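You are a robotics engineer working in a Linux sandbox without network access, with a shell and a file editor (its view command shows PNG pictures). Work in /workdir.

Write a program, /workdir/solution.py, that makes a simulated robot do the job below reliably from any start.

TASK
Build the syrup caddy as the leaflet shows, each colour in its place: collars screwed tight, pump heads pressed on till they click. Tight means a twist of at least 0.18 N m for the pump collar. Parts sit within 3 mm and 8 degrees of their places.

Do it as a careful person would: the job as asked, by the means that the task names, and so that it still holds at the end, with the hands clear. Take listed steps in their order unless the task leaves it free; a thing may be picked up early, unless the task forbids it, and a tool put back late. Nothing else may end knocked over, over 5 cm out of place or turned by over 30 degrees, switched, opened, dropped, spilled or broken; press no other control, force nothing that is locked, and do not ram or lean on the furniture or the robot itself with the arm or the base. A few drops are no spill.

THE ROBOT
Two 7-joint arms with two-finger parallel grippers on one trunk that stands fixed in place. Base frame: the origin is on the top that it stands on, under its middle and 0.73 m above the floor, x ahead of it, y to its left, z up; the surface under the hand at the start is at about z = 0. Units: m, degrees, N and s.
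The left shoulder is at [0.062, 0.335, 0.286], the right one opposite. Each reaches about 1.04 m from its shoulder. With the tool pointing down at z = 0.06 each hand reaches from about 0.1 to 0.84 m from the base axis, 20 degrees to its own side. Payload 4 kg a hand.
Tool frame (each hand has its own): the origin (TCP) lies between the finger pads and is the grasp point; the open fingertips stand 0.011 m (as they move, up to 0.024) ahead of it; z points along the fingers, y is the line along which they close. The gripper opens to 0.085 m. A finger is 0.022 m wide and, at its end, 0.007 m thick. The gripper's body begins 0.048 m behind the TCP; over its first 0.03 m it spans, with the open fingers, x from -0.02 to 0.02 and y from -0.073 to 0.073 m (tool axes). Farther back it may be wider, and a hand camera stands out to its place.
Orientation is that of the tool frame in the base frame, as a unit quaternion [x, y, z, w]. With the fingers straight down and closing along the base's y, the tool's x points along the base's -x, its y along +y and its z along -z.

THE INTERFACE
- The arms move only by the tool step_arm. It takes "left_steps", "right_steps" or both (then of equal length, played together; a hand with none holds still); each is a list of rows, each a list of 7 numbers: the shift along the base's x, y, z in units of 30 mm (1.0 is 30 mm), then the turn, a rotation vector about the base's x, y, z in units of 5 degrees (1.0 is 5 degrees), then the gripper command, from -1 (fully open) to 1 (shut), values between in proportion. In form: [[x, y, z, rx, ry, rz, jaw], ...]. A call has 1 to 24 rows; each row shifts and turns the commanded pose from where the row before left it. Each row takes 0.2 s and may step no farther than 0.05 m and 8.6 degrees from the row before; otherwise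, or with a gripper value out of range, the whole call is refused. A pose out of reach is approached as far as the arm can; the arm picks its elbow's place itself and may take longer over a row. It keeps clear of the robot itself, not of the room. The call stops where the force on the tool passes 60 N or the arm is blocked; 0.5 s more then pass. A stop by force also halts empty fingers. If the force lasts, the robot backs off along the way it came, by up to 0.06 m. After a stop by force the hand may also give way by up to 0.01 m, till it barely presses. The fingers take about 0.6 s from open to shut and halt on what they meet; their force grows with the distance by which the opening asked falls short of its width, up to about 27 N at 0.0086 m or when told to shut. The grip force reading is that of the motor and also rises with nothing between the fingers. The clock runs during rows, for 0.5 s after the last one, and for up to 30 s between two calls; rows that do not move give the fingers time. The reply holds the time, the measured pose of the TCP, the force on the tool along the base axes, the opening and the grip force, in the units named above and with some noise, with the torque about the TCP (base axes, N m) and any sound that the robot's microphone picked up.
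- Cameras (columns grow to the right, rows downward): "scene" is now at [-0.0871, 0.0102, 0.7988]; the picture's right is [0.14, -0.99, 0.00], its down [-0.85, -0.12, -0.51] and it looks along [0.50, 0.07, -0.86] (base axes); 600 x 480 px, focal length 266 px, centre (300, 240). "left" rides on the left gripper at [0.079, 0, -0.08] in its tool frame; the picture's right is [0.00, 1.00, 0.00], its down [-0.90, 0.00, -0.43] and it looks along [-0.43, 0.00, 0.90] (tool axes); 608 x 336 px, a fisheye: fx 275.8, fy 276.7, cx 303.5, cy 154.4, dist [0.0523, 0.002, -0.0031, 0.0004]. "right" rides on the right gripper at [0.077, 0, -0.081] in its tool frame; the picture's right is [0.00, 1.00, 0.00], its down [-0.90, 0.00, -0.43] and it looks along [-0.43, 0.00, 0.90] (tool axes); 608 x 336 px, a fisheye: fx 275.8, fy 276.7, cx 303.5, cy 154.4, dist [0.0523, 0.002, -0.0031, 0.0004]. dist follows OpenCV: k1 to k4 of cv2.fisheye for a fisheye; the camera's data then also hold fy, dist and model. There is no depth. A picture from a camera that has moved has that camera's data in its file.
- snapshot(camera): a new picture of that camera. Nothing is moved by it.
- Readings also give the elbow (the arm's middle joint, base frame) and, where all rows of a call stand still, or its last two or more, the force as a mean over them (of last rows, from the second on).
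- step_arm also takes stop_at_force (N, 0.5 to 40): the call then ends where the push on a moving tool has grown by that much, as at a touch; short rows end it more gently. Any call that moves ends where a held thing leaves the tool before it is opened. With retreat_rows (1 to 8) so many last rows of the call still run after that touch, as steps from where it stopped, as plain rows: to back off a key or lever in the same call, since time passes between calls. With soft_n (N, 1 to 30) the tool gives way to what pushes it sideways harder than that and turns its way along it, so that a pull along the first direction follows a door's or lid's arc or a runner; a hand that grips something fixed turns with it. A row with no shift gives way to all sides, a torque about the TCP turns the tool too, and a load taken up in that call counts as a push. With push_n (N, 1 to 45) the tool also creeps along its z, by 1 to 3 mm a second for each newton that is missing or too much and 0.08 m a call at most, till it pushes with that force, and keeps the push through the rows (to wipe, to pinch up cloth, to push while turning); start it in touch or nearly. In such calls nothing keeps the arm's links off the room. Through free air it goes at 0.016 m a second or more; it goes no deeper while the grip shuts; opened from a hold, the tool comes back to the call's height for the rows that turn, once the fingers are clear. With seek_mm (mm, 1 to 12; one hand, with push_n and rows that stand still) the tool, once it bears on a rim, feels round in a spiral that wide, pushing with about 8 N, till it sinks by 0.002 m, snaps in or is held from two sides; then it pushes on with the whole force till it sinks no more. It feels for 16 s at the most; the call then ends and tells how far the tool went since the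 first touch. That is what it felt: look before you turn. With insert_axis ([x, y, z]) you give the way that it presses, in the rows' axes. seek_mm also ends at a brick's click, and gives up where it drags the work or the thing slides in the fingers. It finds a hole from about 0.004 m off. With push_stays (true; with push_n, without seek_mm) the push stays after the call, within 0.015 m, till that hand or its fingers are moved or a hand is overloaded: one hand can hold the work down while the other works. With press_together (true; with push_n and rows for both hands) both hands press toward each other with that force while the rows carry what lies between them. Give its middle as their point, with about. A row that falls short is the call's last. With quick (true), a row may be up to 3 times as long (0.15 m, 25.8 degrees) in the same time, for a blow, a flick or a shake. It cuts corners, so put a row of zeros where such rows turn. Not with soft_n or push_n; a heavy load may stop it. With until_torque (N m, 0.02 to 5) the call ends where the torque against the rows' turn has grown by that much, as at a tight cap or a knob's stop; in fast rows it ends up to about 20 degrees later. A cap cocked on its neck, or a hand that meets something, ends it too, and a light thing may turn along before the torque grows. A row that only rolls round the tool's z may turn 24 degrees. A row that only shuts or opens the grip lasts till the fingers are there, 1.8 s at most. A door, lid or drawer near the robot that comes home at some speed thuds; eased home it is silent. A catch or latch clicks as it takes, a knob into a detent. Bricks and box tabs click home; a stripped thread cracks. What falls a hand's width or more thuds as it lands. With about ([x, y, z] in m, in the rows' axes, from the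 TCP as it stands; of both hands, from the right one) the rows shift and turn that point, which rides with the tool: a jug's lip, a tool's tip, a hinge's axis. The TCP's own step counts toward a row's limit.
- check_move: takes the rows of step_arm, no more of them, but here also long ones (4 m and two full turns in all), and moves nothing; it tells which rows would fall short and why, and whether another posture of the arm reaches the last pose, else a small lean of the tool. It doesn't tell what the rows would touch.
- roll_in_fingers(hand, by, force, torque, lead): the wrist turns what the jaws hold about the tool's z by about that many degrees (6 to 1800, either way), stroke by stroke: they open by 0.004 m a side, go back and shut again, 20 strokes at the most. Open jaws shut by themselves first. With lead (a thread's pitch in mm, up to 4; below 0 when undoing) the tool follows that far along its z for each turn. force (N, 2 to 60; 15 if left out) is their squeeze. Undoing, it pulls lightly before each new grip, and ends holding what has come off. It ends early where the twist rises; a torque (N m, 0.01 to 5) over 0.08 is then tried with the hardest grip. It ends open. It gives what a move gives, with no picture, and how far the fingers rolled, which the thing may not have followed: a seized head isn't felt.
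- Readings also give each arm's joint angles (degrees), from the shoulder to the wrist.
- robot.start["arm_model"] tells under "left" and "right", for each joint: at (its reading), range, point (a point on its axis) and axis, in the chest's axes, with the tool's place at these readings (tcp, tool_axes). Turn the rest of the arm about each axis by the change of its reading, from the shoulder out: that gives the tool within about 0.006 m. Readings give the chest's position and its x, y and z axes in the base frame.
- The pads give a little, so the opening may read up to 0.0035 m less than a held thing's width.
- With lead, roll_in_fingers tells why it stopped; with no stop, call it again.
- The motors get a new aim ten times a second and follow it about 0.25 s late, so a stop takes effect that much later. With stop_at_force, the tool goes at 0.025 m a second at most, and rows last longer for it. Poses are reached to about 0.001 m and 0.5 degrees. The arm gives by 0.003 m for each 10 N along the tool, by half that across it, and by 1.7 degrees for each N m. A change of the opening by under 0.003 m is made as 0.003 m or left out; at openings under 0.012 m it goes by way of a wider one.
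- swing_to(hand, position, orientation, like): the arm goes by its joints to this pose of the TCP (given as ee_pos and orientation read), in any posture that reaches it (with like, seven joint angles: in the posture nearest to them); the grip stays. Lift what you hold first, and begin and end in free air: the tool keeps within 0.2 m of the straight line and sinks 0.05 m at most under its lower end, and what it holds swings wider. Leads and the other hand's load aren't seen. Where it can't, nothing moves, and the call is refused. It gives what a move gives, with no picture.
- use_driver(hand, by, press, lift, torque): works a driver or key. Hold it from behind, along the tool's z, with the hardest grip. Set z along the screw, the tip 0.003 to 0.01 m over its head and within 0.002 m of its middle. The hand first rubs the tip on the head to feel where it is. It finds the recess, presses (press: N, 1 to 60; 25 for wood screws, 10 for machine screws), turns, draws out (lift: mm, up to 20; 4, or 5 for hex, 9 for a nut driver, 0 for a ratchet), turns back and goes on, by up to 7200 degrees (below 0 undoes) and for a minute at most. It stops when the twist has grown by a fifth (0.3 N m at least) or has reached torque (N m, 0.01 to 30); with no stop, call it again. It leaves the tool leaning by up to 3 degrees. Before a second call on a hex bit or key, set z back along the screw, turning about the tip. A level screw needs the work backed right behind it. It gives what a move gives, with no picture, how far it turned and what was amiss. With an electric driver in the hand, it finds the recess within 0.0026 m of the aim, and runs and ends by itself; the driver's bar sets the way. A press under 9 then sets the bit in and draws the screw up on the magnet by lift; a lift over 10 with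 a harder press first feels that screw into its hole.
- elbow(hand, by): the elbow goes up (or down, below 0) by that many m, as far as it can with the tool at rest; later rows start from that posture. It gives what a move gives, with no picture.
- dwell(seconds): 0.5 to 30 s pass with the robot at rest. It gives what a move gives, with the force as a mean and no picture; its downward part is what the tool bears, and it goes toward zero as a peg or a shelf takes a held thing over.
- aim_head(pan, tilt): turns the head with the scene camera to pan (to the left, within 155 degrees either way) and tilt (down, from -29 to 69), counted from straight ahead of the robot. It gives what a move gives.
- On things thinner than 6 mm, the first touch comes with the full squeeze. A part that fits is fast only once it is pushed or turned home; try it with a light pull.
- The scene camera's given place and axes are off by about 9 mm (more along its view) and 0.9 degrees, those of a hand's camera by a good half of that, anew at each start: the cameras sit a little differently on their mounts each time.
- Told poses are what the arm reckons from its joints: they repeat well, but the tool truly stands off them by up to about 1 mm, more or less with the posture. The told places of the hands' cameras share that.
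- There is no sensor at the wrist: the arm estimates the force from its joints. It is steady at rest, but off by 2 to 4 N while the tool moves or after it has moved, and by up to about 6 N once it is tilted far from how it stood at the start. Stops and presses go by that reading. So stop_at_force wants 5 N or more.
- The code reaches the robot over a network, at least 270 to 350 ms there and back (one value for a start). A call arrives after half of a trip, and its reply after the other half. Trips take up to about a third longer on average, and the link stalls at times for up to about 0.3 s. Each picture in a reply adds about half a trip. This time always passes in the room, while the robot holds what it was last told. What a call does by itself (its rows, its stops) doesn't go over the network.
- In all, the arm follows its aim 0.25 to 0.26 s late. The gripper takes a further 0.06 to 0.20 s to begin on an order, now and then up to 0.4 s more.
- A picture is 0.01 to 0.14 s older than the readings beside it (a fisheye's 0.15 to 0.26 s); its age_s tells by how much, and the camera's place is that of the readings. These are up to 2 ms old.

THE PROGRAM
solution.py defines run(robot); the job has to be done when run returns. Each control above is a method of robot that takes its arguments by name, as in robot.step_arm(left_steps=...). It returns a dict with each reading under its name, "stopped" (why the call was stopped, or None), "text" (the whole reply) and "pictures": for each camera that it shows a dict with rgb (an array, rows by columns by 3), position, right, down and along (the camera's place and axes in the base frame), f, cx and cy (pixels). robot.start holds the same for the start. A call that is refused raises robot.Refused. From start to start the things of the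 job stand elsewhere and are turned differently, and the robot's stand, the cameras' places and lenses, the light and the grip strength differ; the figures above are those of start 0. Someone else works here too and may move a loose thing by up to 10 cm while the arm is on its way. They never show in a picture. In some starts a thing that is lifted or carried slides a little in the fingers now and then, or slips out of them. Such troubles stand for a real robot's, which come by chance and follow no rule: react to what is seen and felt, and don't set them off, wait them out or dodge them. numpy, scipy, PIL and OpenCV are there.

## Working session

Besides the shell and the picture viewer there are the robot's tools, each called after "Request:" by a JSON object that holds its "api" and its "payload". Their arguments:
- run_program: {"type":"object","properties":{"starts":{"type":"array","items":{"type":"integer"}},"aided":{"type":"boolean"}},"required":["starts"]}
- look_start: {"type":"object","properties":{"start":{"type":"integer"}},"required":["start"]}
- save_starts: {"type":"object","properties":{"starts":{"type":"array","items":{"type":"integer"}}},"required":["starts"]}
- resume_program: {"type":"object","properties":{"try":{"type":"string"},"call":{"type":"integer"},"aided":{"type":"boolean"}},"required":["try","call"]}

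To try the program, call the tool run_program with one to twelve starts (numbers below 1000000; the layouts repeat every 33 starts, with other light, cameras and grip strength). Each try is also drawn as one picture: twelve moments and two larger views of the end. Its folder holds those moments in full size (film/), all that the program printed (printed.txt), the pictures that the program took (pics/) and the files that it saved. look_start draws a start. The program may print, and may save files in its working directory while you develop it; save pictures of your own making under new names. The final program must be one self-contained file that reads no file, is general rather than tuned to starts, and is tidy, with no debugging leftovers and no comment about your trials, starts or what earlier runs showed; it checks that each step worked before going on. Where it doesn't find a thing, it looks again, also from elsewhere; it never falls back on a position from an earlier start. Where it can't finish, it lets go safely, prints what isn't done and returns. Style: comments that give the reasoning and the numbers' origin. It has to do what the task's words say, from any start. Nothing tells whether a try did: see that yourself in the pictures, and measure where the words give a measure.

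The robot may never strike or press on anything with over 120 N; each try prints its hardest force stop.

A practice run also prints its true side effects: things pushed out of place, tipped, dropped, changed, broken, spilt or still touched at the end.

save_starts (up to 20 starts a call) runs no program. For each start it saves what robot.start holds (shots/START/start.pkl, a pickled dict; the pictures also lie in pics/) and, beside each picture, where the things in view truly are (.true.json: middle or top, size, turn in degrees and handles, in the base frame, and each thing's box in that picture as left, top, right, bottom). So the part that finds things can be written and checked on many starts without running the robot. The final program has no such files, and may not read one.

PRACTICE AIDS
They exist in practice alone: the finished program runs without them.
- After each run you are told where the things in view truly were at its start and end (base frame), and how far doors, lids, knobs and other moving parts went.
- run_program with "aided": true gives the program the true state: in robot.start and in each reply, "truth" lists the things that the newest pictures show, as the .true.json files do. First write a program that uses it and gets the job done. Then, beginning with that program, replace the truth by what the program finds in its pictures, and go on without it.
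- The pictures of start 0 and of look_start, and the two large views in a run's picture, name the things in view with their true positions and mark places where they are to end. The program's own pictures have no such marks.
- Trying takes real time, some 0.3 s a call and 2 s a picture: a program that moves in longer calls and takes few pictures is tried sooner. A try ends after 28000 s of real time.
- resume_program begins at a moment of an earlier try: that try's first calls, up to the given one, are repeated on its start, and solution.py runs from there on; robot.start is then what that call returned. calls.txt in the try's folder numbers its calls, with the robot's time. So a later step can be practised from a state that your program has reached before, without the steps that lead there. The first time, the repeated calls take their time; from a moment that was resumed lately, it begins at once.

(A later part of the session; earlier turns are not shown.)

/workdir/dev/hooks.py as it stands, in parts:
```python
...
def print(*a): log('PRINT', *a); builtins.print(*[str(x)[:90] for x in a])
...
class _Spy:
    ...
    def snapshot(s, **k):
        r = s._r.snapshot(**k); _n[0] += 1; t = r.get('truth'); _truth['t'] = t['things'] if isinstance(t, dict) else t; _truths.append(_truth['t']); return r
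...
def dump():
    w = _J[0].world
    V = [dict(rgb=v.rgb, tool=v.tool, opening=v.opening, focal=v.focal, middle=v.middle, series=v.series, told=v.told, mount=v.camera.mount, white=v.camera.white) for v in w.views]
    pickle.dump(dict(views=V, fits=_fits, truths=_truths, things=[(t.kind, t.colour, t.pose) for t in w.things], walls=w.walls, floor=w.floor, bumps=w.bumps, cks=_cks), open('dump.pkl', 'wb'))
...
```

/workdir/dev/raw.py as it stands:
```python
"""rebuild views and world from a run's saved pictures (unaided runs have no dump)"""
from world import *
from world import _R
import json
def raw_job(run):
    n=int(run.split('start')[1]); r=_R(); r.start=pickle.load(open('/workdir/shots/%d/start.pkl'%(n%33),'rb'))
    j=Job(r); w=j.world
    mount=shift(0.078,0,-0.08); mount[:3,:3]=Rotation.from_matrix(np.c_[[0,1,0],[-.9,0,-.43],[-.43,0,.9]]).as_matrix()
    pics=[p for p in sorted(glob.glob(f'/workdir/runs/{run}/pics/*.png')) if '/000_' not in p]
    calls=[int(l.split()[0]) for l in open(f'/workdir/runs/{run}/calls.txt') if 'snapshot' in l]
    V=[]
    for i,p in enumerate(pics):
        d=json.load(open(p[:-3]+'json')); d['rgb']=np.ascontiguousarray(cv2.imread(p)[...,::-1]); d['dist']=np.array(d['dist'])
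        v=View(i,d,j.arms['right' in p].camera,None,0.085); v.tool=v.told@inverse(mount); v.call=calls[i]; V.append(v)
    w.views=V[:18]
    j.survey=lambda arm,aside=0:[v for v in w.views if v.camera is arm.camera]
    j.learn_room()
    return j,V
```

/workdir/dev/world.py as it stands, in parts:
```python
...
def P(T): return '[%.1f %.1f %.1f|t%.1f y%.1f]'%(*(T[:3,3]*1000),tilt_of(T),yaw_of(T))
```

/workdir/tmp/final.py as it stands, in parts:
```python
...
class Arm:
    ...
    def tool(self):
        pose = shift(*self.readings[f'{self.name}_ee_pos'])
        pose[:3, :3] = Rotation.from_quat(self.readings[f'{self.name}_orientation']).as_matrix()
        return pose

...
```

View /workdir/tmp/z.png

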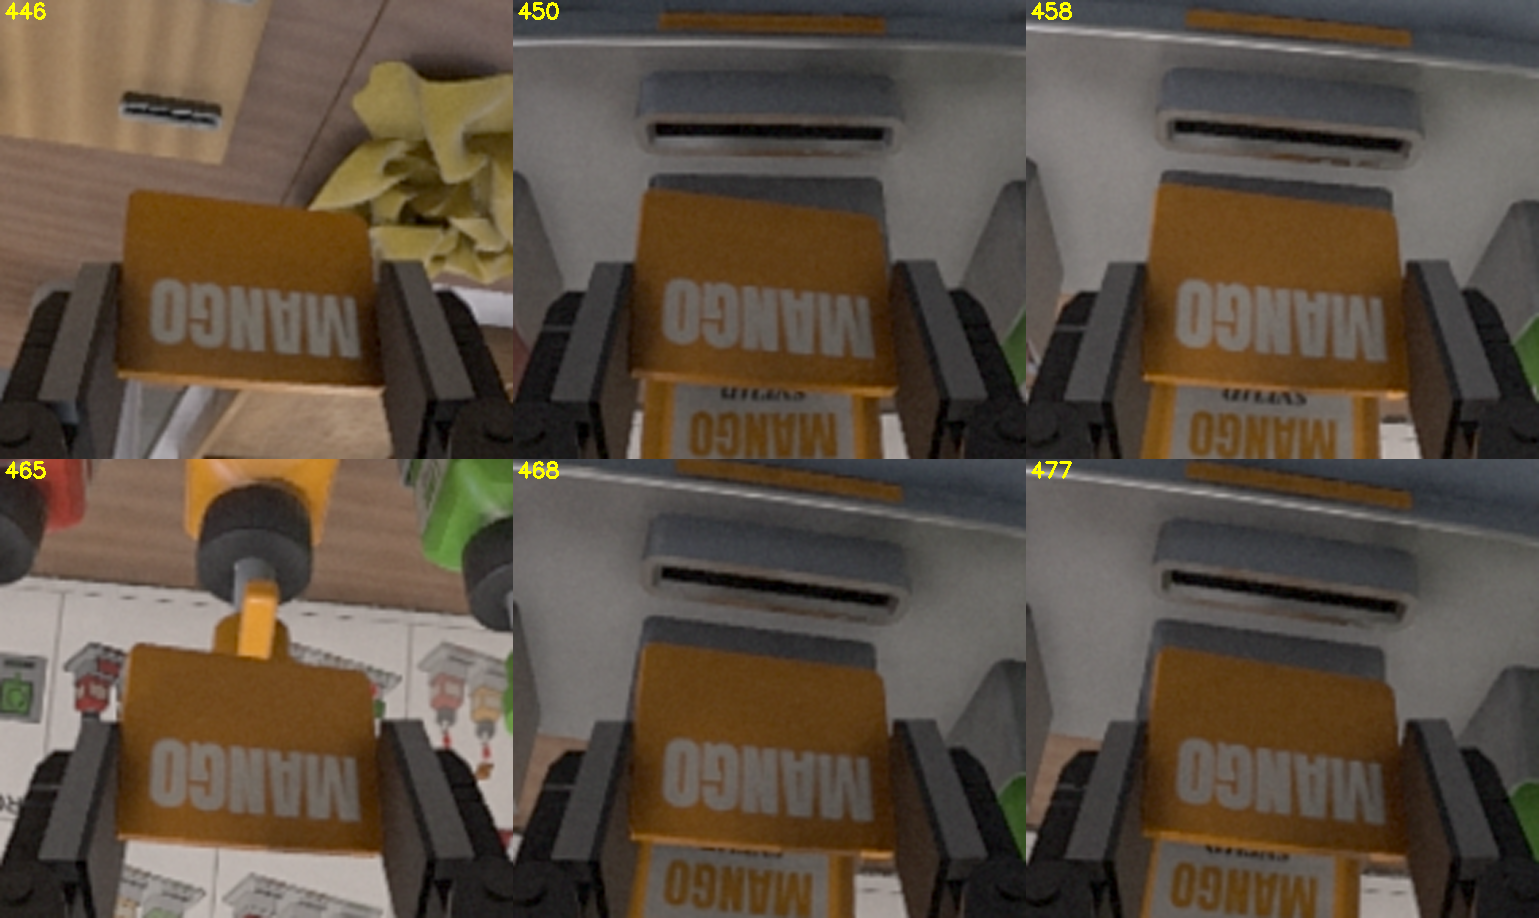

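```bash
cd /workdir && sed -i "s#pics=\[p for p in sorted(glob.glob(f'/workdir/runs/{run}/pics/\*.png')) if#pics=[p for p in sorted(glob.glob(f'/workdir/runs/{run}/pics/*.png'),key=lambda p:int(p.split('/')[-1].split('_')[0])) if#" dev/raw.py && cat dev/off.py | head -30; cat > dev/x3.py <<'EOF'
from raw import *
j,V=raw_job('028_start188')
pickle.dump([(v.camera.mount) for v in (V[0],V[9])],open('/workdir/tmp/m188.pkl','wb'))
w=j.world
for t in w.things:
    if t.kind in('plate','leaflet','caddy'): print(t,P(t.pose))
for v in V:
    if 386<=v.call<=426:
        y=v.tool[:3,1]; print(v.call,P(v.tool),'y yaw %.1f dip %.1f'%(np.degrees(np.arctan2(y[1],y[0])),np.degrees(np.arcsin(y[2]))))
EOF
cd dev && python3 x3.py
```

```text
"""offline harness"""
import sys,glob,pickle,time,os
src=''.join(open(f).read() for f in sorted(glob.glob('/workdir/src/p*.py')))
open('/workdir/tmp/all%d.tmp'%os.getpid(),'w').write(src); os.replace('/workdir/tmp/all%d.tmp'%os.getpid(),'/workdir/tmp/all.py')
sys.path.insert(0,'/workdir/tmp'); sys.path.insert(0,'/workdir/dev')
sys.dont_write_bytecode=True
from all import *
import all as M
from viz import sheet
ALLT=pickle.load(open('/workdir/tmp/allt.pkl','rb'))
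RUNS={int(d.split('start')[1]):d for d in sorted(glob.glob('/workdir/runs/00[89]_start*')+glob.glob('/workdir/runs/01[01]_start*')) if os.path.exists(d+'/shots.pkl')}
def qpose(p,q):
    T=shift(*p); T[:3,:3]=Rotation.from_quat(q).as_matrix(); return T
def views_of(n,cache=True):
    S=pickle.load(open(RUNS[n]+'/shots.pkl','rb')); cams={h:Camera() for h in('left','right')}
    V=[View(i,s,cams[s['cam']],qpose(s['read'][s['cam']+'_ee_pos'],s['read'][s['cam']+'_orientation']),s['read'][s['cam']+'_grip_width']) for i,s in enumerate(S)]
    f=f'/workdir/tmp/c{n}.pkl'
    if cache and os.path.exists(f): C=pickle.load(open(f,'rb'))
    else:
        C={}
        for h in cams: sp=calibrate([v for v in V if v.camera is cams[h]]); C[h]=(cams[h].mount,sp)
        pickle.dump(C,open(f,'wb'))
    for h in cams: cams[h].mount=C[h][0]
    return V,np.concatenate([C[h][1] for h in cams])
def bright(im,g=.7): return (255*(im/255.)**g).astype(np.uint8)
def draw(v,things,im=None,k=1,W=None,col=(0,255,255)):
    if im is None: im=cv2.resize(bright(v.rgb),None,fx=k,fy=k,interpolation=cv2.INTER_CUBIC)
    for t in things:
        if (t.centre-v.eye)@v.pose[:3,2]<0.03: continue
        p,_,_=outline(t,t.pose,v.eye,0.008)
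 leaflet [545.2 -1.7 0.0|t29.8 y-90.2]
metal caddy [380.4 -0.1 -0.4|t0.2 y-90.1]
lime plate [395.6 -344.7 9.2|t0.2 y93.8]
mango plate [484.5 -338.0 9.0|t0.1 y105.5]
ginger plate [309.4 -349.4 9.1|t0.2 y92.0]
388 [509.4 -331.6 223.2|t155.0 y14.9] y yaw -75.2 dip -0.1
390 [509.5 -331.8 95.7|t155.0 y14.8] y yaw -75.2 dip -0.1
395 [485.6 -339.8 241.8|t155.1 y15.3] y yaw -74.7 dip -0.1
399 [335.2 -1.7 82.4|t154.7 y-178.9] y yaw 90.7 dip -0.8
406 [334.6 -1.1 81.6|t154.6 y-174.1] y yaw 94.7 dip -2.7
413 [334.7 -2.6 241.7|t153.9 y-174.0] y yaw 94.4 dip -3.3
416 [335.3 -0.1 82.2|t153.5 y-171.5] y yaw 96.7 dip -3.8
425 [333.7 1.2 81.6|t153.2 y-171.0] y yaw 96.8 dip -4.6
```

```bash
cd /workdir && cat > solution.py <<'EOF'
def run(robot):
    s = robot.start
    print({k: s[k] for k in s if k.startswith('right_')}, s['stopped'], s['text'][:600])
    r = robot.step_arm(right_steps=[[0,0,0,0,0,0,1]])
    print({k: r[k] for k in r if k.startswith('right_grip')}, r['stopped'])
    r = robot.snapshot(camera='right')
    for t in r.get('truth', []):
        if 'mango name' in str(t) or 'caddy' in str(t):
            print(t)
    r = robot.step_arm(left_steps=[[0,0,0,0,0,0,1]])
    print('empty', {k: r[k] for k in r if k.startswith('left_grip')}, r['stopped'])
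EOF
```

```text
(no output)
```

Request:
{"api": "resume_program", "payload": {"try": "028_start188", "call": 430, "aided": true}}

```text
start 188: the program ran to its end; ended at 1401 s after 3 calls; force stops 0; side effects: sp plate1 is still touched; picture: runs/030_start188/film.png
truly, at the start (base frame, m): syrup caddy middle [0.38, 0.0, 0.023], turned -90.0 degrees; lime pump bottle middle [0.49, 0.122, 0.053], turned -129.0 degrees; syrup pump middle [0.303, -0.23, 0.078], turned -87.0 degrees; lime name plate middle [0.396, -0.345, 0.027], turned -87.0 degrees; mango pump bottle middle [0.162, 0.344, 0.053], turned -39.0 degrees; syrup pump middle [0.389, -0.226, 0.078], turned -87.0 degrees; mango name plate middle [0.482, -0.34, 0.027], turned -87.0 degrees; ginger pump bottle middle [0.374, 0.204, 0.062], turned -50.0 degrees; syrup pump middle [0.475, -0.221, 0.078], turned -87.0 degrees; ginger name plate middle [0.31, -0.349, 0.027], turned -87.0 degrees; pump collar middle [0.253, 0.011, 0.011], turned -35.0 degrees; pump head middle [0.306, -0.284, 0.021], turned 84.0 degrees; pump collar middle [0.248, 0.451, 0.011], turned 3.0 degrees; pump head middle [0.216, -0.155, 0.012], turned 144.0 degrees; pump collar middle [0.498, -0.072, 0.011], turned -118.0 degrees; pump head middle [0.391, -0.283, 0.021], turned -87.0 degrees
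truly, at the end (base frame, m): syrup caddy middle [0.38, 0.0, 0.023], turned -90.0 degrees; lime pump bottle middle [0.397, 0.087, 0.066], turned -90.0 degrees; syrup pump middle [0.397, -0.087, 0.092], turned -75.0 degrees; lime name plate middle [0.34, 0.088, 0.031], turned 89.0 degrees; mango pump bottle middle [0.397, -0.001, 0.066], turned -90.0 degrees; syrup pump middle [0.397, 0.0, 0.092], turned -73.0 degrees; mango name plate middle [0.333, 0.0, 0.05], turned 6.0 degrees; ginger pump bottle middle [0.397, -0.088, 0.066], turned -90.0 degrees; syrup pump middle [0.397, 0.088, 0.092], turned -23.0 degrees; ginger name plate middle [0.34, -0.088, 0.031], turned -90.0 degrees; pump collar middle [0.397, -0.088, 0.116], turned -64.0 degrees; pump head middle [0.384, 0.088, 0.162], turned -90.0 degrees; pump collar middle [0.397, 0.087, 0.116], turned 7.0 degrees; pump head middle [0.384, 0.0, 0.162], turned -90.0 degrees; pump collar middle [0.397, -0.001, 0.116], turned -115.0 degrees; pump head middle [0.384, -0.087, 0.162], turned -90.0 degrees
{'right_ee_pos': [0.342, 0.0026, 0.0635], 'right_orientation': [-0.083, 0.969, -0.011, 0.231], 'right_contact_force': [5.0, 2.1, 5.4], 'right_mean force': [2.12, -0.29, 7.56], 'right_ft_torque': [0.09, 0.3, -0.35], 'right_grip_width': 0.0038, 'right_gripper_force': 34.7, 'right_joint angles': [72.7, 34.8, 8.8, 123.6, 63.8, 21.0, 63.7], 'right_elbow': [0.1369, -0.102, 0.631]} stopped in row 2 (right hand): the held thing left the tool; the commanded pose is now the measured one time: 1397.3
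left_ee_pos: [0.35, 0.3102, 0.6597]
left_orientation: [0.953, -0.003, 0.302, 0.001]
left_contact_force: [0.1, -0.8, -3.0]
left_mean force: [-0.07, -0.8, -3.0]
left_ft_torque: [-0.09, -0.37, 0.17]
left_grip_width: 0.0595
left_gripper_force: 0.0
left_joint angles: [11.1, -15.1, 0.9, 60.5, 6.0, 99.9, -7.0]
left_elbow: [-0.0474, 0.356, 0.6918]
right_ee_pos: [0.342, 0.0026, 0.0635]
right_orientation: [-0.083, 0.969, -0.011, 0.231]
right_contact_force: [5.0, 2.1, 5.4]
right_mean force: [2.12, -0.29, 7.56]
right_ft_torque: [0.09, 0.3, -0.35]
right_grip_width: 0.0038
right_gripper_force: 
{'right_grip_width': 0.0038, 'right_gripper_force': 34.6} None
{'name': 'syrup caddy', 'centre': [0.38, 0.0, 0.023], 'size': [0.27, 0.11, 0.045], 'yaw': -90.0, 'tilt': 0, 'foot_top_z': [0.0, 0.045]}
{'name': 'mango name plate', 'centre': [0.333, 0.0, 0.05], 'size': [0.046, 0.004, 0.036], 'yaw': 6.0, 'tilt': 37, 'foot_top_z': [0.021, 0.078]}
empty {'left_grip_width': 0.0, 'left_gripper_force': 27.9} None
```

```bash
cd /workdir && cp tmp/final_027.py solution.py && sed -n 1,40p src/p4_world.py; sed -n 83,391p src/p4_world.py
```

```text
# ---------------------------------------------------------------------------------------- the room

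CELL = 5 * MM
XS, YS = np.arange(0.03, 0.78, CELL), np.arange(-0.66, 0.66, CELL)     # the part of the top that is mapped
RIGHT_END = -0.72                                                      # furniture stands beyond the top's right end
LEAFLET = 420, 300                                                     # mm, an A3 sheet
FREE = (10, 10, 8, 20, 20, 20)                                         # slack of a thing that may lean
FLAT = (10, 10, 0.7, 0.5, 0.5, 15)                                     # slack of a thing that rests on the level

# How each kind can rest: what points up in its frame, and after how much yaw it looks the same again.
# A lying bottle rests on its foot and its shoulder, a pump on its tube's end and its flange, a head on
# its skirt, its cap and its spout.
RESTS = {
    'bottle': [((0, 0, 1), 90), ((1, 0, 0.035), 360)],
    'pump': [((1, 0, 0.11), 360)],
    'collar': [((0, 0, 1), 1), ((0, 0, -1), 1), ((1, 0, 0), 180)],
    'head': [((0, 0, 1), 360), ((0, 0, -1), 360), ((-0.26, 0.94, 0.23), 360), ((-0.26, -0.94, 0.23), 360)],
    'plate': [((0, 1, 0), 180)],
}


def resting(up):
    """The least turn that brings a direction of a part's frame to the top."""
    axis = cross(np.array(up, float), UP)
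    return turn(unit(axis) if norm(axis) > 1e-6 else 'x', angle_between(np.array(up, float), UP))


def settled(part, pose, levels):
    """The nearest pose in which the part rests flat; it is put on one of the levels if one is near."""
    ups = np.array([up for up, _ in RESTS[part.kind]] + [UP])
    ups = np.concatenate([ups @ turn('z', 360 * k / SYMMETRY[part.kind])[:3, :3] for k in range(SYMMETRY[part.kind])])
    up = ups[np.argmin(angle_between(ups, pose[2, :3]))]
    centre = carry(pose, part.middle)
    flat = shift(*centre) @ resting(pose[:3, :3] @ up) @ shift(*-centre) @ pose
    gaps = np.array(levels) - carry(flat, part.corners)[:, 2].min()
    gap = gaps[np.argmin(np.abs(gaps))]
    return moved(flat, gap * UP * (abs(gap) < 5 * MM))

    def screens(self, *without):
        return Screens([thing for thing in self.things if thing not in without])

    def alike(self, part):
        """The other things that show a part's syrup colour."""
        others = [thing for thing in self.things if thing is not part and thing.colour == part.colour]
        return Screens(others if part.colour in COLOURS else [], 2 * MM)

    def read_leaflet(self, spots):
        """Finds the leaning sheet among the triangulated spots, balances the cameras on its paper and reads it."""
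        spots = spots[spots[:, 2] > 0.03]
        terms = np.c_[spots[:, 1:], np.ones(len(spots))]
        tries = [np.linalg.lstsq(terms[three], spots[three, 0], rcond=None)[0]
                 for three in np.random.default_rng(0).integers(len(spots), size=(60, 3))]
        on = max((np.abs(terms @ plane - spots[:, 0]) < 4 * MM for plane in tries), key=np.sum)
        skew, lean, ahead = np.linalg.lstsq(terms[on], spots[on, 0], rcond=None)[0]
        y = np.median(spots[on, 1])
        foot = shift(ahead + skew * y, y) @ turn('z', -90 - np.degrees(np.arctan(skew)))
        sheet = turn('x', -np.degrees(np.arctan(lean)))

        def on_sheet(left, right, low, high):
            return carry(foot @ sheet, grid(np.arange(left, right, 2), [0], np.arange(low, high, 2))[:, 0] * MM)

        for camera in {id(view.camera): view.camera for view in self.views}.values():
            shots = [(view, view.project(on_sheet(-120, 120, 20, 200))) for view in self.views if view.camera is camera]
            rgb = np.concatenate([view.read(view.rgb, pixels)[view.read(view.clear, pixels) > 0]
                                  for view, pixels in shots])
            camera.white = np.median(rgb[rgb.sum(1) > np.median(rgb.sum(1))], 0).astype(np.float32)
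        # Low down the paper stands out against the wooden top: that tells where its sides are.
        paper = mosaic(self.views, on_sheet(-340, 340, 4, 40), matching('grey')).mean(1)
        left = -340 + 2 * np.argmax(np.convolve(paper, np.ones(LEAFLET[0] // 2), 'valid'))
        foot = foot @ shift((left + LEAFLET[0] / 2) * MM)
        # The last of its eight panels shows the caddy from above, with the slots toward the reader.
        panel = on_sheet(LEAFLET[0] / 4, LEAFLET[0] / 2, 20, LEAFLET[1] * 0.4)
        columns = {colour: (mosaic(self.views, panel, matching(colour)) ** 2).sum(1) for colour in COLOURS}
        if min(column.sum() for column in columns.values()) < 2:
            raise Trouble("the leaflet can't be read")
        self.order = sorted(COLOURS, key=lambda colour: np.argmax(ndimage.gaussian_filter1d(columns[colour], 3)))
        # The stand behind the sheet is taken to fill the space under it.
        back, top = np.sin(np.arctan(lean)) * LEAFLET[1], np.cos(np.arctan(lean)) * LEAFLET[1]
        self.leaflet = Thing('leaflet', pose=foot @ sheet, shape=[Prism(0, LEAFLET[1], LEAFLET[0], 8, y=4)])
        steps = [Prism(0, top * k / 5, LEAFLET[0], back / 5, y=back * (k + 0.5) / 5) for k in range(1, 6)]
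        self.things += [self.leaflet, Thing('easel', pose=foot, shape=steps)]

    def map_room(self):
        """The grey walls begin where the wooden top ends; boards and cloth are told by their colours."""
        screens = Screens([self.leaflet])
        grey = mosaic(self.views, grid(XS, YS, [0.0])[:, :, 0], matching('grey'), screens)

        def wall(places, profile, beyond):
            rise = ndimage.gaussian_filter1d(profile, 1.5, order=1)
            return places[np.argmax(rise * (places > beyond))]

        beside = np.abs(np.abs(YS - self.leaflet.pose[1, 3]) - 0.32) < 0.08
        self.walls = (wall(XS, grey[:, beside].mean(1), self.leaflet.pose[0, 3] + 0.1),
                      wall(YS, grey[(XS > 0.2) & (XS < 0.65)].mean(0), self.leaflet.pose[1, 3] + 0.3))
        points = grid(XS, YS, [BOARD])[:, :, 0]
        boards, cloth = (mosaic(self.views, points, matching(colour), screens) for colour in ('board', 'cloth'))
        for _ in range(2):
            sheet = ramp(boards, 0.1, 0.5) * (self.floor == 0)
            score, pose = max((slide(sheet, Thing('board', pose=turn('z', yaw)), [BOARD / 2], (0, 0.025))
                               for yaw in range(-90, 90, 2)), key=lambda found: found[0])
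            if score > 0.3:
                self.floor[Thing('board', pose=pose).distance(points) < MM] = BOARD
        # The crumpled cloth rises from its rim to about 30 mm.
        cloth = ndimage.binary_closing(ndimage.binary_opening(cloth > 0.5, np.ones((2, 2))), iterations=2)
        heap = (ndimage.distance_transform_edt(ndimage.binary_fill_holes(cloth)) * CELL).clip(0, 0.03)
        self.bumps = ndimage.grey_dilation(np.maximum(self.floor, heap), 3)

    def floor_at(self, points, heights=None):
        i, j = (np.rint((points[..., k] - axis[0]) / CELL).astype(int).clip(0, len(axis) - 1)
                for k, axis in enumerate((XS, YS)))
        return (self.floor if heights is None else heights)[i, j]

    def levels(self, points):
        """The heights at which something could rest under these points: on the top, a board or the caddy's plate."""
        levels = set(self.floor_at(points))
        if self.caddy.distance(points * (1, 1, 0) + 6 * MM * UP).min() < 0:
            levels.add(SEATS['bottle'] * MM)
        return sorted(levels)

    def skyline(self, held=None):
        """The height at which things are carried: 25 mm over the tallest loose thing."""
        return 0.025 + max([0.147] + [carry(thing.pose, thing.corners)[:, 2].max() for thing in self.things
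                                      if thing.colour and thing is not held and thing.pose[2, 3] < 0.16])

    def clearance(self, balls, things):
        """For each row of balls, their least distance from the top, the walls and the things (50 mm at most)."""
        centres, radii = balls[..., :3], balls[..., 3]
        gaps = centres[..., 2] - self.floor_at(centres, self.bumps) + 2 * MM      # heights are known best
        for axis, wall in enumerate(self.walls):
            gaps = np.minimum(gaps, wall - 6 * MM - centres[..., axis])     # a wall is found to about a map cell
        gaps = np.minimum(gaps, centres[..., 1] - RIGHT_END)
        low, high = centres.min((0, 1)), centres.max((0, 1))
        for thing in things:
            if norm(thing.centre - thing.centre.clip(low, high)) < thing.reach + 0.1:
                near = norm(centres - thing.centre) < thing.reach + radii + 0.05
                gaps[near] = np.minimum(gaps[near], thing.distance(centres[near]))
        return (gaps - radii).min(-1).clip(None, 0.05)

    def best_views(self, thing, centre, views, count):
        """The views that show most of the thing there, the near ones first."""
        screens = self.screens(thing)
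        probes = centre + 0.4 * thing.reach * np.r_[np.eye(3)[:2], -np.eye(3)[:2], [UP * 0.5, UP * 0.1]]
        worth = [np.mean(view.read(view.clear, view.project(probes)) * ~screens.hide(probes, view.eye))
                 / norm(centre - view.eye) for view in views]
        return [views[k] for k in np.argsort(worth)[::-1][:count] if worth[k] > 0.3 * max(worth)]

    def find_caddy(self, caddy, views):
        """Edges at the plate's and at the sockets' height line up over the views: slide their pattern over them."""
        def edges(view, pixels):
            logs = cv2.GaussianBlur(np.log(view.rgb[..., 2] + np.float32(20)), (0, 0), 1.2)
            return view.read(np.hypot(*np.gradient(logs)).clip(0, 0.08), pixels)

        sheets = []
        for prisms in (caddy.shape[:1], caddy.shape[1:4]):
            points = grid(XS, YS, [prisms[0].corners[-1, 2]])[:, :, 0]
            grey = mosaic(views, points, matching('grey')).clip(0.1, 0.5)
            sheet = mosaic(views, points, edges, Screens([self.leaflet])) * grey
            sheets.append((prisms, sheet - ndimage.uniform_filter(sheet, 7)))
        guesses = []
        for yaw in range(-180, 180, 3):
            score = 0
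            for prisms, sheet in sheets:
                pattern = np.zeros((65, 65), np.uint8)
                for prism in prisms:
                    corners = carry(turn('z', yaw), prism.corners[:len(prism.corners) // 2])[:, 1::-1] / CELL + 32
                    cv2.polylines(pattern, [np.rint(corners * 16).astype(np.int32)], True, 255, 1, cv2.LINE_AA, 4)
                score = score + cv2.filter2D(sheet.astype(np.float32), -1, pattern / np.float32(255))
            i, j = np.unravel_index(score.argmax(), score.shape)
            guesses.append((score[i, j], shift(XS[i], YS[j]) @ turn('z', yaw)))
        return self.best_fit(caddy, [max(guesses, key=lambda guess: guess[0])[1]], views, FLAT)

    def best_fit(self, thing, guesses, views, slack):
        """Fits each guess; returns the best pose and the share of its outline that was found."""
        if not guesses:
            return None, 0.0
        screens = self.screens(thing)
        views = self.best_views(thing, carry(guesses[0], thing.middle), views, 7)
        if len(guesses) > 3:
            rough = [fit(thing, pose, views[:5], screens, slack, (8, 5, 3)) for pose in guesses]
            guesses = [pose for pose, _ in sorted(rough, key=lambda found: -found[1])[:3]]
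        pose, share = max((fit(thing, pose, views, screens, slack) for pose in guesses), key=lambda found: found[1])
        return lettering_up(pose, views, screens) if thing.kind == 'plate' else pose, share

    def spots(self, part, views, heights, size):
        """Places where the views agree on a patch of the part's colour and this size that no known thing explains."""
        colour, alike = part.colour, self.alike(part)
        share = np.mean([mosaic(views, grid(XS, YS, [z])[:, :, 0], matching(colour), alike, True) for z in heights], 0)
        score = ndimage.gaussian_filter(share, size / CELL / 4) - ndimage.gaussian_filter(share, size / CELL)
        peaks = np.argwhere((score == ndimage.maximum_filter(score, 7)) & (score > 0.03))
        peaks = peaks[np.argsort(-score[tuple(peaks.T)])]
        places = np.c_[XS[peaks[:, 0]], YS[peaks[:, 1]], np.full(len(peaks), np.mean(heights))]
        free = (places[:, 0] < self.walls[0]) & (places[:, 1] < self.walls[1]) & (places[:, 1] > RIGHT_END + 0.12)
        for thing in self.things:
            if thing.kind not in ('caddy', 'stand'):
                confusable = thing.colour in (colour, '') and colour not in COLOURS
                free &= thing.distance(places) > 10 * MM * confusable
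        return places[free]

    def guesses(self, part, spot, views, ways):
        """The poses near the spot that the part's colour fills best without spilling over; `ways` are as in RESTS."""
        cell = part.reach / 10
        corner = np.r_[spot[:2] - 18 * cell, 0]
        block = mosaic(self.best_views(part, spot, views, 7), corner + cell * grid(*[np.arange(37)] * 3),
                       matching(part.colour)) ** 2
        probes = grid(*[np.arange(-12, 13) * cell] * 3).reshape(-1, 3) + part.middle
        depth = np.min([prism.distance(probes) for prism in part.shape], 0)
        inside, shell = (some[::len(some) // 60 + 1]
                         for some in (probes[depth < 0.2 * cell], probes[np.abs(depth - 3 * cell) < cell / 2]))
        nudges = grid(np.arange(-6, 7), np.arange(-6, 7), [0]).reshape(-1, 1, 1, 3)
        found = []
        for up, period in ways:
            rest = resting(up) @ shift(*-part.middle)
            height = max(self.levels(spot[None])) - carry(rest, part.corners)[:, 2].min()
            poses = np.array([shift(*spot[:2], height) @ turn('z', yaw) @ rest for yaw in range(0, period, 12)])
            filled = []
            for points in (inside, shell):
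                index = (np.rint((carry(poses, points) - corner) / cell).astype(int) + nudges).clip(0, 36)
                filled.append(np.mean(block[index[..., 0], index[..., 1], index[..., 2]], -1))
            score = filled[0] - 0.5 * filled[1]
            best = score.max(0)
            peaks = np.flatnonzero(best == ndimage.maximum_filter1d(best, 5, mode='wrap'))
            for yaw in peaks[np.argsort(-best[peaks])][:3]:
                found.append((best[yaw], moved(poses[yaw], nudges[score[:, yaw].argmax(), 0, 0] * cell)))
        found.sort(key=lambda guess: -guess[0])
        return [pose for score, pose in found[:7] if score > max(0.03, 0.45 * found[0][0])]

    def fit_at(self, part, spot, views):
        """The part's pose near a spot, and the share of its outline that was found."""
        guesses = self.guesses(part, spot, views, RESTS[part.kind] + [(UP, 180)] * (part.kind == 'plate'))
        pose, share = self.best_fit(part, guesses, views, FLAT)
        if pose is None or part.kind == 'plate' and share > 0.3:
            return pose, share
        starts = [pose] + guesses[:1]
        # On a board's edge a part leans away from the board.
        centre, ring = carry(pose, part.middle), Prism(0, 0, 2).corners / MM
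        uphill = self.floor_at(centre + 0.8 * part.reach * ring) @ ring
        if norm(uphill) > BOARD:
            lean = turn(unit(cross(uphill, UP)), np.degrees(BOARD / part.reach))
            middle = shift(*centre[:2], part.middle[2] + BOARD / 2)
            starts.append(middle @ lean @ turn('z', yaw_of(pose)) @ shift(*-part.middle))
        return self.steadiest(part, self.best_fit(part, starts, views, FREE), views, (pose, share))

    def patches(self, part, spot, views):
        return Patches(part, spot, self.best_views(part, spot, views, 6), self.screens(part), self.alike(part))

    def fit_anyhow(self, part, spot, views):
        """As fit_at, for a part that may have come to rest on other things, any way up."""
        guesses = self.patches(part, spot, views).likeliest(spot, max(self.levels(spot[None])))
        pose, _ = self.best_fit(part, list(guesses), views, FREE)
        # Patches of colour hardly tell a part's ends apart, but its edges do: so it is also tried end for end.
        bulk = shift(*max(part.shape, key=lambda prism: prism.half.prod()).middle)
        pose, share = self.best_fit(part, [pose, pose @ bulk @ turn('x', 180) @ inverse(bulk)], views, FREE)
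        return pose, share - 0.1        # so much freedom finds some edges nearly anywhere

    def doubted(self, part, pose, share, views):
        """A fit's share, less what chance may have added to it."""
        if pose is None:
            return pose, share
        centre = carry(pose, part.middle)
        overlap = self.patches(part, centre, views).overlap(pose[None])[0]
        on_cloth = self.floor_at(centre + Prism(0, 0, 60).corners, self.bumps).max() > BOARD
        # Any two pale edges look a little like a lying pump, and the cloth's folds like something of mango colour.
        share -= 0.18 * (part.kind == 'pump' and tilt_of(pose) > 45) + 0.25 * (part.colour == 'mango' and on_cloth)
        return pose, share * (ramp(overlap, 0.05, 0.2) if part.colour in COLOURS else 1)

    def refit(self, part, views):
        """Fits the part again from where it is thought to be."""
        return self.steadiest(part, self.best_fit(part, [part.pose], views, FREE), views)

    def steadiest(self, part, leaning, views, flat=(None, 0.0)):
        """Chooses between a free fit and resting flat; each is a pose with its share.

        A free fit gains up to 0.1 even on a part that rests flat. So a smaller gain counts only for a clear
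        lean at a place where something can prop the part up: a board's edge, the cloth or another thing.
        """
        pose, share = leaning
        corners = carry(pose, part.corners)
        level = settled(part, pose, self.levels(corners))
        flat = max(flat, self.best_fit(part, [level], views, FLAT), key=lambda found: found[1])
        propped = np.ptp(np.r_[self.floor_at(corners), self.floor_at(corners, self.bumps)]) > 0 \
            or any(thing.distance(corners).min() < 6 * MM for thing in self.things if thing is not part)
        clear = propped and apart(level, pose)[1] > 4 and not in_holder(part, pose)
        return leaning if share > flat[1] + (0.04 if clear else 0.15) else flat

    def find_part(self, part, views, anyhow=False, near=None):
        """Tries the likeliest spots of the part's colour, if asked only those within 0.2 m of `near`.

        With `anyhow`, odd poses are tried too if the usual ones fail.
        """
        # The heights at which a kind shows its colour, standing or lying, and how wide that patch is.
        patches = {'bottle': ((0.03, 0.05), 0.07), 'plate': ((0.012, 0.035), 0.04)}
        heights, size = patches.get(part.kind, ((0.016,), 0.035))
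        best = self.find_in_tube(part, views) if part.kind == 'pump' else (None, 0.0)
        if part.kind == 'pump' and best[1] < 0.5:
            best = max(best, self.find_lying(part, views), key=lambda found: found[1])
        spots = [spot for spot in self.spots(part, views, heights, size)
                 if near is None or norm((spot - near)[:2]) < 0.2][:4]
        tries = [(self.fit_at, spot, 0.5) for spot in spots]
        tries += [(self.fit_anyhow, spot, 0.4) for spot in spots[:2] if anyhow]
        for method, spot, enough in tries:
            if best[1] < enough:
                best = max(best, self.doubted(part, *method(part, spot, views), views), key=lambda found: found[1])
        return best

    def empty_holders(self, part):
        """The poses in which the part could stand in a tube, stand or slot that no other part is in."""
        feet = [thing.pose for thing in self.things if thing.kind == HOLDERS.get(part.kind)]
        if part.kind == 'plate':
            feet += [self.caddy.pose @ seat_of('plate', place) for place in range(3)]
        others = [thing for thing in self.things if thing.kind == part.kind and thing is not part]
        return [foot for foot in feet if all(apart(foot, other.pose)[0] > 0.02 for other in others)]

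    def fit_standing(self, part, foot, views):
        """Fits a part that stands in a holder or at its place. A plate can lean by 16 degrees in its stand."""
        views, screens = self.best_views(part, carry(foot, part.middle), views, 5), self.screens(part)
        upright, *leaning = (fit(part, foot @ turn('x', lean), views, screens, (2, 2, 0.5, 1, 1, 4), (5, 3, 2, 2))
                             for lean in ((0, -16, 16) if part.kind == 'plate' else (0,)))
        return max([upright] + [(pose, share - 0.08) for pose, share in leaning], key=lambda found: found[1])

    def find_in_tube(self, pump, views):
        """A pump stands in a grey tube, unless it has fallen."""
        both = Thing('pump', 'grey', shape=SHAPES['tube'] + pump.shape[3:])
        spots = self.spots(both, views, (0.03, 0.06, 0.09, 0.12), 0.03)[:3]
        return max((self.best_fit(both, [shift(*spot[:2], self.floor_at(spot))], views, FLAT) for spot in spots),
                   key=lambda found: found[1], default=(None, 0.0))

    def find_lying(self, pump, views):
        """Much is as pale as a fallen pump, but little else is a narrow ridge of light in its shape."""
        def ridges(view, pixels):
            logs = cv2.GaussianBlur(np.log(view.rgb[..., 2] + np.float32(20)), (0, 0), 1.2)
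            ridge = cv2.morphologyEx(logs, cv2.MORPH_TOPHAT, np.ones((35, 35)))     # the flange is up to 35 pixels wide
            return view.read(ridge.clip(0, 0.4), pixels) * matching('grey')(view, pixels)

        points = grid(XS, YS, [9 * MM])[:, :, 0] + self.floor[..., None] * UP
        sheet = mosaic(views, points, ridges, Screens(self.things, 3 * MM))
        rest = resting(RESTS['pump'][0][0]) @ shift(*-pump.middle)
        rest = moved(rest, -carry(rest, pump.corners)[:, 2].min() * UP)
        guesses = [slide(sheet, pump.placed(turn('z', yaw) @ rest), np.arange(3, 16, 3) * MM, (7 * MM, 15 * MM))
                   for yaw in range(0, 360, 6)]
        scores = np.array([score for score, _ in guesses])
        peaks = np.flatnonzero((scores == ndimage.maximum_filter1d(scores, 5, mode='wrap'))
                               & (scores > 0.5 * scores.max()))
        poses = [guesses[peak][1] for peak in peaks[np.argsort(-scores[peaks])][:4]]
        fits = [self.best_fit(pump, [moved(pose, self.floor_at(carry(pose, pump.middle)) * UP)], views, FLAT)
                for pose in poses]
        pose, share = max(fits, key=lambda found: found[1], default=(None, 0.0))
        return (pose, share) if pose is None else self.doubted(pump, *self.refit(pump.placed(pose), views), views)
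```

```bash
cd /workdir && sed -n 30,70p dev/off.py; cat dev/hooks.py | head -120
```

```text
        p,_,_=outline(t,t.pose,v.eye,0.008)
        if W is not None: p=p[~W.screens(t).hide(p,v.eye)]
        for x,y in (v.project(p)+.5)*k-.5: cv2.circle(im,(int(round(x)),int(round(y))),0,col,-1)
    return im
def crop(v,t,W=None,k=3,r=45,things=None):
    im=draw(v,things or [t],k=k,W=W); x,y=np.rint(v.project(t.centre)*k).astype(int); R=r*k
    im=cv2.copyMakeBorder(im,R,R,R,R,0); x=np.clip(x,0,608*k); y=np.clip(y,0,336*k); return np.ascontiguousarray(im[y:y+2*R,x:x+2*R])
NAMES={'bottle':'bottle','pump':'syrup pump','collar':'collar','head':'pump head','plate':'name plate','caddy':'caddy'}
def tcentre(t): return carry(t.pose,np.array([.013,0,.0115])) if t.kind=='head' else t.centre
def err(t,L):
    c=[x for x in L if NAMES[t.kind] in x['name'] and (t.kind not in('bottle','plate') or t.colour in x['name'])]
    x=min(c,key=lambda x:norm(tcentre(t)-x['centre'])); e=(tcentre(t)-x['centre'])*1000
    dy=0
    if x['tilt']<3 and t.kind in('bottle','head','plate','caddy'):
        per={'bottle':90,'plate':180}.get(t.kind,360); dy=(yaw_of(t.pose)-x['yaw']+(90 if t.kind=='head' else 0)+per/2)%per-per/2
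    return e,dy,tilt_of(t.pose),x['tilt']
def load(run):
    D=pickle.load(open(f'/workdir/runs/{run}/dump.pkl','rb')); V=[]; cams={}
    for i,d in enumerate(D['views']):
        v=View.__new__(View); v.number=i; v.tool=d['tool']; v.opening=d['opening']; v.rgb=d['rgb']; v.focal=d['focal']; v.middle=d['middle']; v.series=d['series']; v.told=d['told']
        v.camera=cams.setdefault(d['mount'].tobytes(),Camera(d['mount'],d['white'])); v._clear=None; v._masks={}; V.append(v)
    D['V']=V; return D
def showfits(D,nums,k=2,box=None,kinds=None):
    ims=[]
    for n in nums:
        v=D['V'][n]; im=cv2.resize(bright(v.rgb),None,fx=k,fy=k,interpolation=cv2.INTER_CUBIC); best={}
        for f in D['fits']:
            if f[0]==n and (kinds is None or f[1] in kinds) and f[5]>=best.get(f[1:3],(0,)*6)[5]: best[f[1:3]]=f
        for f in best.values(): draw(v,[Thing(f[1],f[2],f[4])],im,k,col=(255,0,255) if f[1]=='caddy' else (0,255,255))
        if box: im=im[box[1]*k:box[3]*k,box[0]*k:box[2]*k]
        im=np.ascontiguousarray(im); cv2.putText(im,str(n),(4,16),0,.6,(255,255,0),2); ims.append(im)
    return ims
def save(name,ims,cols=2):
    h=max(i.shape[0] for i in ims); w=max(i.shape[1] for i in ims); rows=-(-len(ims)//cols); S=np.zeros((rows*h,cols*w,3),np.uint8)
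    for j,i in enumerate(ims): S[j//cols*h:][:i.shape[0],j%cols*w:][:,:i.shape[1]]=i
    cv2.imwrite('/workdir/tmp/'+name+'.png',S[...,::-1])


# ---- development hooks (not part of the final program) ----
import builtins, pickle, time, traceback, sys, os
cv2.setNumThreads(1)
_log = open('log.txt', 'w'); _J = []; _truths = []; _truth = {}
def log(*a): builtins.print('%6.1f %5.0f' % (_J[0].arms[0].readings['time'] if _J else 0, time.process_time()), *a, file=_log, flush=True)
def print(*a): log('PRINT', *a); builtins.print(*[str(x)[:90] for x in a])
def P(T): return '[%.1f %.1f %.1f|t%.1f y%.1f]' % (*(T[:3, 3] * 1000), tilt_of(T), yaw_of(T))
def _f(x):
    if isinstance(x, np.ndarray): return P(x) if x.shape == (4, 4) else str(np.round(x, 4)) if x.size < 8 else '<arr>'
    if isinstance(x, dict): return ' | '.join(l for l in x.get('text', '').split('\n') if not l.startswith(('left_', 'right_', 'time', 'chest', 'head pan')))[:330]
    if isinstance(x, Arm): return x.name
    if isinstance(x, Thing): return str(x)
    if isinstance(x, View): return 'v%d' % x.number
    if isinstance(x, Grasp): return 'G%s' % (x.style,)
    if isinstance(x, (tuple, list)): return '(' + ' '.join(_f(y) for y in x[:6]) + ')'
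    if isinstance(x, float): return '%.4g' % x
    return str(x)
def _wrap(cls, name, after=None, enter=False):
    old = getattr(cls, name)
    def new(self, *a, **k):
        if enter: log('>', name, _f(a))
        try: r = old(self, *a, **k)
        except Trouble as e: log('!', name, _f(a), e); raise
        if not enter or after: log('=', name, _f(a), '->', _f(r), after(self, r, *a) if after else '')
        return r
    setattr(cls, name, new)
_NAMES = {'bottle': 'bottle', 'pump': 'syrup pump', 'collar': 'collar', 'head': 'pump head', 'plate': 'name plate', 'caddy': 'caddy'}
def _err(t):
    c = [x for x in _truth.get('t') or [] if _NAMES[t.kind] in x['name'] and (t.kind not in ('bottle', 'plate') or t.colour in x['name'])]
    if t.pose is None: return 'none'
    if not c: return P(t.pose)
    m = carry(t.pose, np.array([.013, 0, .0115])) if t.kind == 'head' else t.centre
    x = min(c, key=lambda x: norm(m - x['centre']))
    return '%s ERR%s true t%s y%s' % (P(t.pose), ((m - x['centre']) * 1000).round(1), x['tilt'], x['yaw'])
_call = Arm.call; _n = [0]
def call(self, control, **k):
    try: return _call(self, control, **k)
    finally:
        r = self.readings; h = self.name; _n[0] += 1
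        log('  ', _n[0], control, h[0], {a: (len(b) if 'steps' in a else b) for a, b in k.items() if a not in ('hand', 'position', 'orientation', 'like')}, P(self.tool), 'F', r[h + '_contact_force'], 'w', r[h + '_grip_width'],
            'q', np.round(r[h + '_joint angles']).astype(int).tolist(), r.get('stopped') or '', *[(a, r.pop(a)) for a in ('heard', 'fingers rolled', 'strokes') if a in r])
Arm.call = call
class _Spy:
    def __init__(s, r): s._r = r
    def __getattr__(s, a): return getattr(s._r, a)
    def snapshot(s, **k):
        r = s._r.snapshot(**k); _n[0] += 1; t = r.get('truth'); _truth['t'] = t['things'] if isinstance(t, dict) else t; _truths.append(_truth['t']); return r
_fit = fit
def fit(thing, pose, views, *a, **k):
    r = _fit(thing, pose, views, *a, **k)
    if len(views) == 1 and not _quiet and sys._getframe(1).f_code.co_name in ('confirm', 'measure_held', 'measure_seat', 'check', 'tighten', 'review'): _note('fit', thing, views[0], pose, r, a[1:])
    return r
def _note(w, thing, v, pose, r, a): log('    ' + w, thing, _f(v), P(pose), '->', P(r[0]), 'share %.2f' % r[1]); _fits.append((v.number, thing.kind, thing.colour, pose, r[0], r[1], a))
_search = search; _quiet = []
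def search(thing, pose, view, *a):
    _quiet.append(1); r = _search(thing, pose, view, *a); _quiet.pop()
    if len(a) < 4: _note('search', thing, view, pose, r, a[1:])
    return r
_fits = []
_wrap(Job, 'recognise', lambda s, r, t, *_: _err(t)); _wrap(Job, 'confirm', lambda s, r, t, v: _err(t))
_wrap(Job, 'measure_held', lambda s, r, a: _err(a.held) + ' inhand ' + P(inverse(a.grasp))); _wrap(Job, 'measure_seat', lambda s, r, p, v: 'caddy ' + _err(s.world.caddy))
_wrap(Job, 'lower', lambda s, r, a, p, *_: 'high %.1f' % ((a.held.pose - p)[2, 3] * 1000)); _wrap(Arm, 'feel_in', lambda s, r, *_: ''); _wrap(Planner, 'to_pick'); _wrap(Planner, 'to_go_on'); _wrap(Job, 'check', lambda s, r, p, v: _err(p))
for _m in ('find', 'look_at', 'survey', 'build_in', 'set_down', 'hand_over', 'tighten', 'insert', 'press_head', 'get_rid', 'review', 'aim_spout'): _wrap(Job, _m, enter=True)
_init = Job.__init__
def init(self, robot): _init(self, robot); _J.append(self)
Job.__init__ = init
_cks = []
def _state(j):
    w = j.world
    T = [(t.kind, t.colour, t.pose, None if t.kind in SHAPES else [p.__dict__ for p in t.shape], t.seat, t.built, t.fast, t.sure, t.since, j.parts.index(t) if t in j.parts else -1) for t in w.things]
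    return dict(call=_n[0], time=j.arms[0].readings['time'], things=T, walls=w.walls, order=w.order, n=len(w.views), jaws=[a.jaw for a in j.arms],
                readings={k: v for k, v in j.arms[0].readings.items() if k not in ('pictures', 'truth')})
_bi = Job.build_in
def build_in(self, part):
    if all(a.held is None for a in self.arms): _cks.append(_state(self)); log('CK', len(_cks) - 1, 'call', _n[0])
    return _bi(self, part)
Job.build_in = build_in
def restore(j, D, k):
    c = D['cks'][k]; w = j.world; w.things[:] = []; parts = {}
    for kind, colour, pose, shape, seat, built, fast, sure, since, i in c['things']:
        if shape:
            prisms = [Prism.__new__(Prism) for _ in shape]
            for p, d in zip(prisms, shape): p.__dict__ = d
        t = Thing(kind, colour, pose, prisms if shape else None, seat, built, fast, sure, since); w.things.append(t)
        if i >= 0: parts[i] = t
        if kind in ('caddy', 'leaflet'): setattr(w, kind, t)
    j.parts = [parts[i] for i in sorted(parts)]; w.walls, w.order, w.floor, w.bumps = c['walls'], c['order'], D['floor'], D['bumps']
    j.arms[0].readings.update(c['readings']); _n[0] = c['call']
    for a, jaw, d in zip(j.arms, c['jaws'], (D['views'][0], D['views'][len(SURVEY)])): a.jaw, a.camera.mount, a.camera.white = jaw, d['mount'], d['white']
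    for i, d in enumerate(D['views'][:c['n']]):
        v = View.__new__(View); v.__dict__.update({k: d[k] for k in ('rgb', 'tool', 'opening', 'focal', 'middle', 'series', 'told')}, number=i, _clear=None, _masks={})
        v.camera = j.arms[not np.array_equal(d['mount'], j.arms[0].camera.mount)].camera; w.views.append(v); _truths.append(D['truths'][i])
RESUME = None
def dump():
    w = _J[0].world
    V = [dict(rgb=v.rgb, tool=v.tool, opening=v.opening, focal=v.focal, middle=v.middle, series=v.series, told=v.told, mount=v.camera.mount, white=v.camera.white) for v in w.views]
    pickle.dump(dict(views=V, fits=_fits, truths=_truths, things=[(t.kind, t.colour, t.pose) for t in w.things], walls=w.walls, floor=w.floor, bumps=w.bumps, cks=_cks), open('dump.pkl', 'wb'))
_run = run
def run(robot):
    spy = _Spy(robot)
    if RESUME:
        D = pickle.load(open('/workdir/runs/%s/dump.pkl' % RESUME[0], 'rb')); spy.start = D['cks'][RESUME[1]]['readings']
        Job.learn_room = lambda j: restore(j, D, RESUME[1])
    try: _run(spy)
    except Exception: log(traceback.format_exc()); builtins.print('CRASH', traceback.format_exc()[-300:])
    finally: log('end'); dump()
_wrap(Job, 'sticks')
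_wrap(Planner, 'in_the_way')
```

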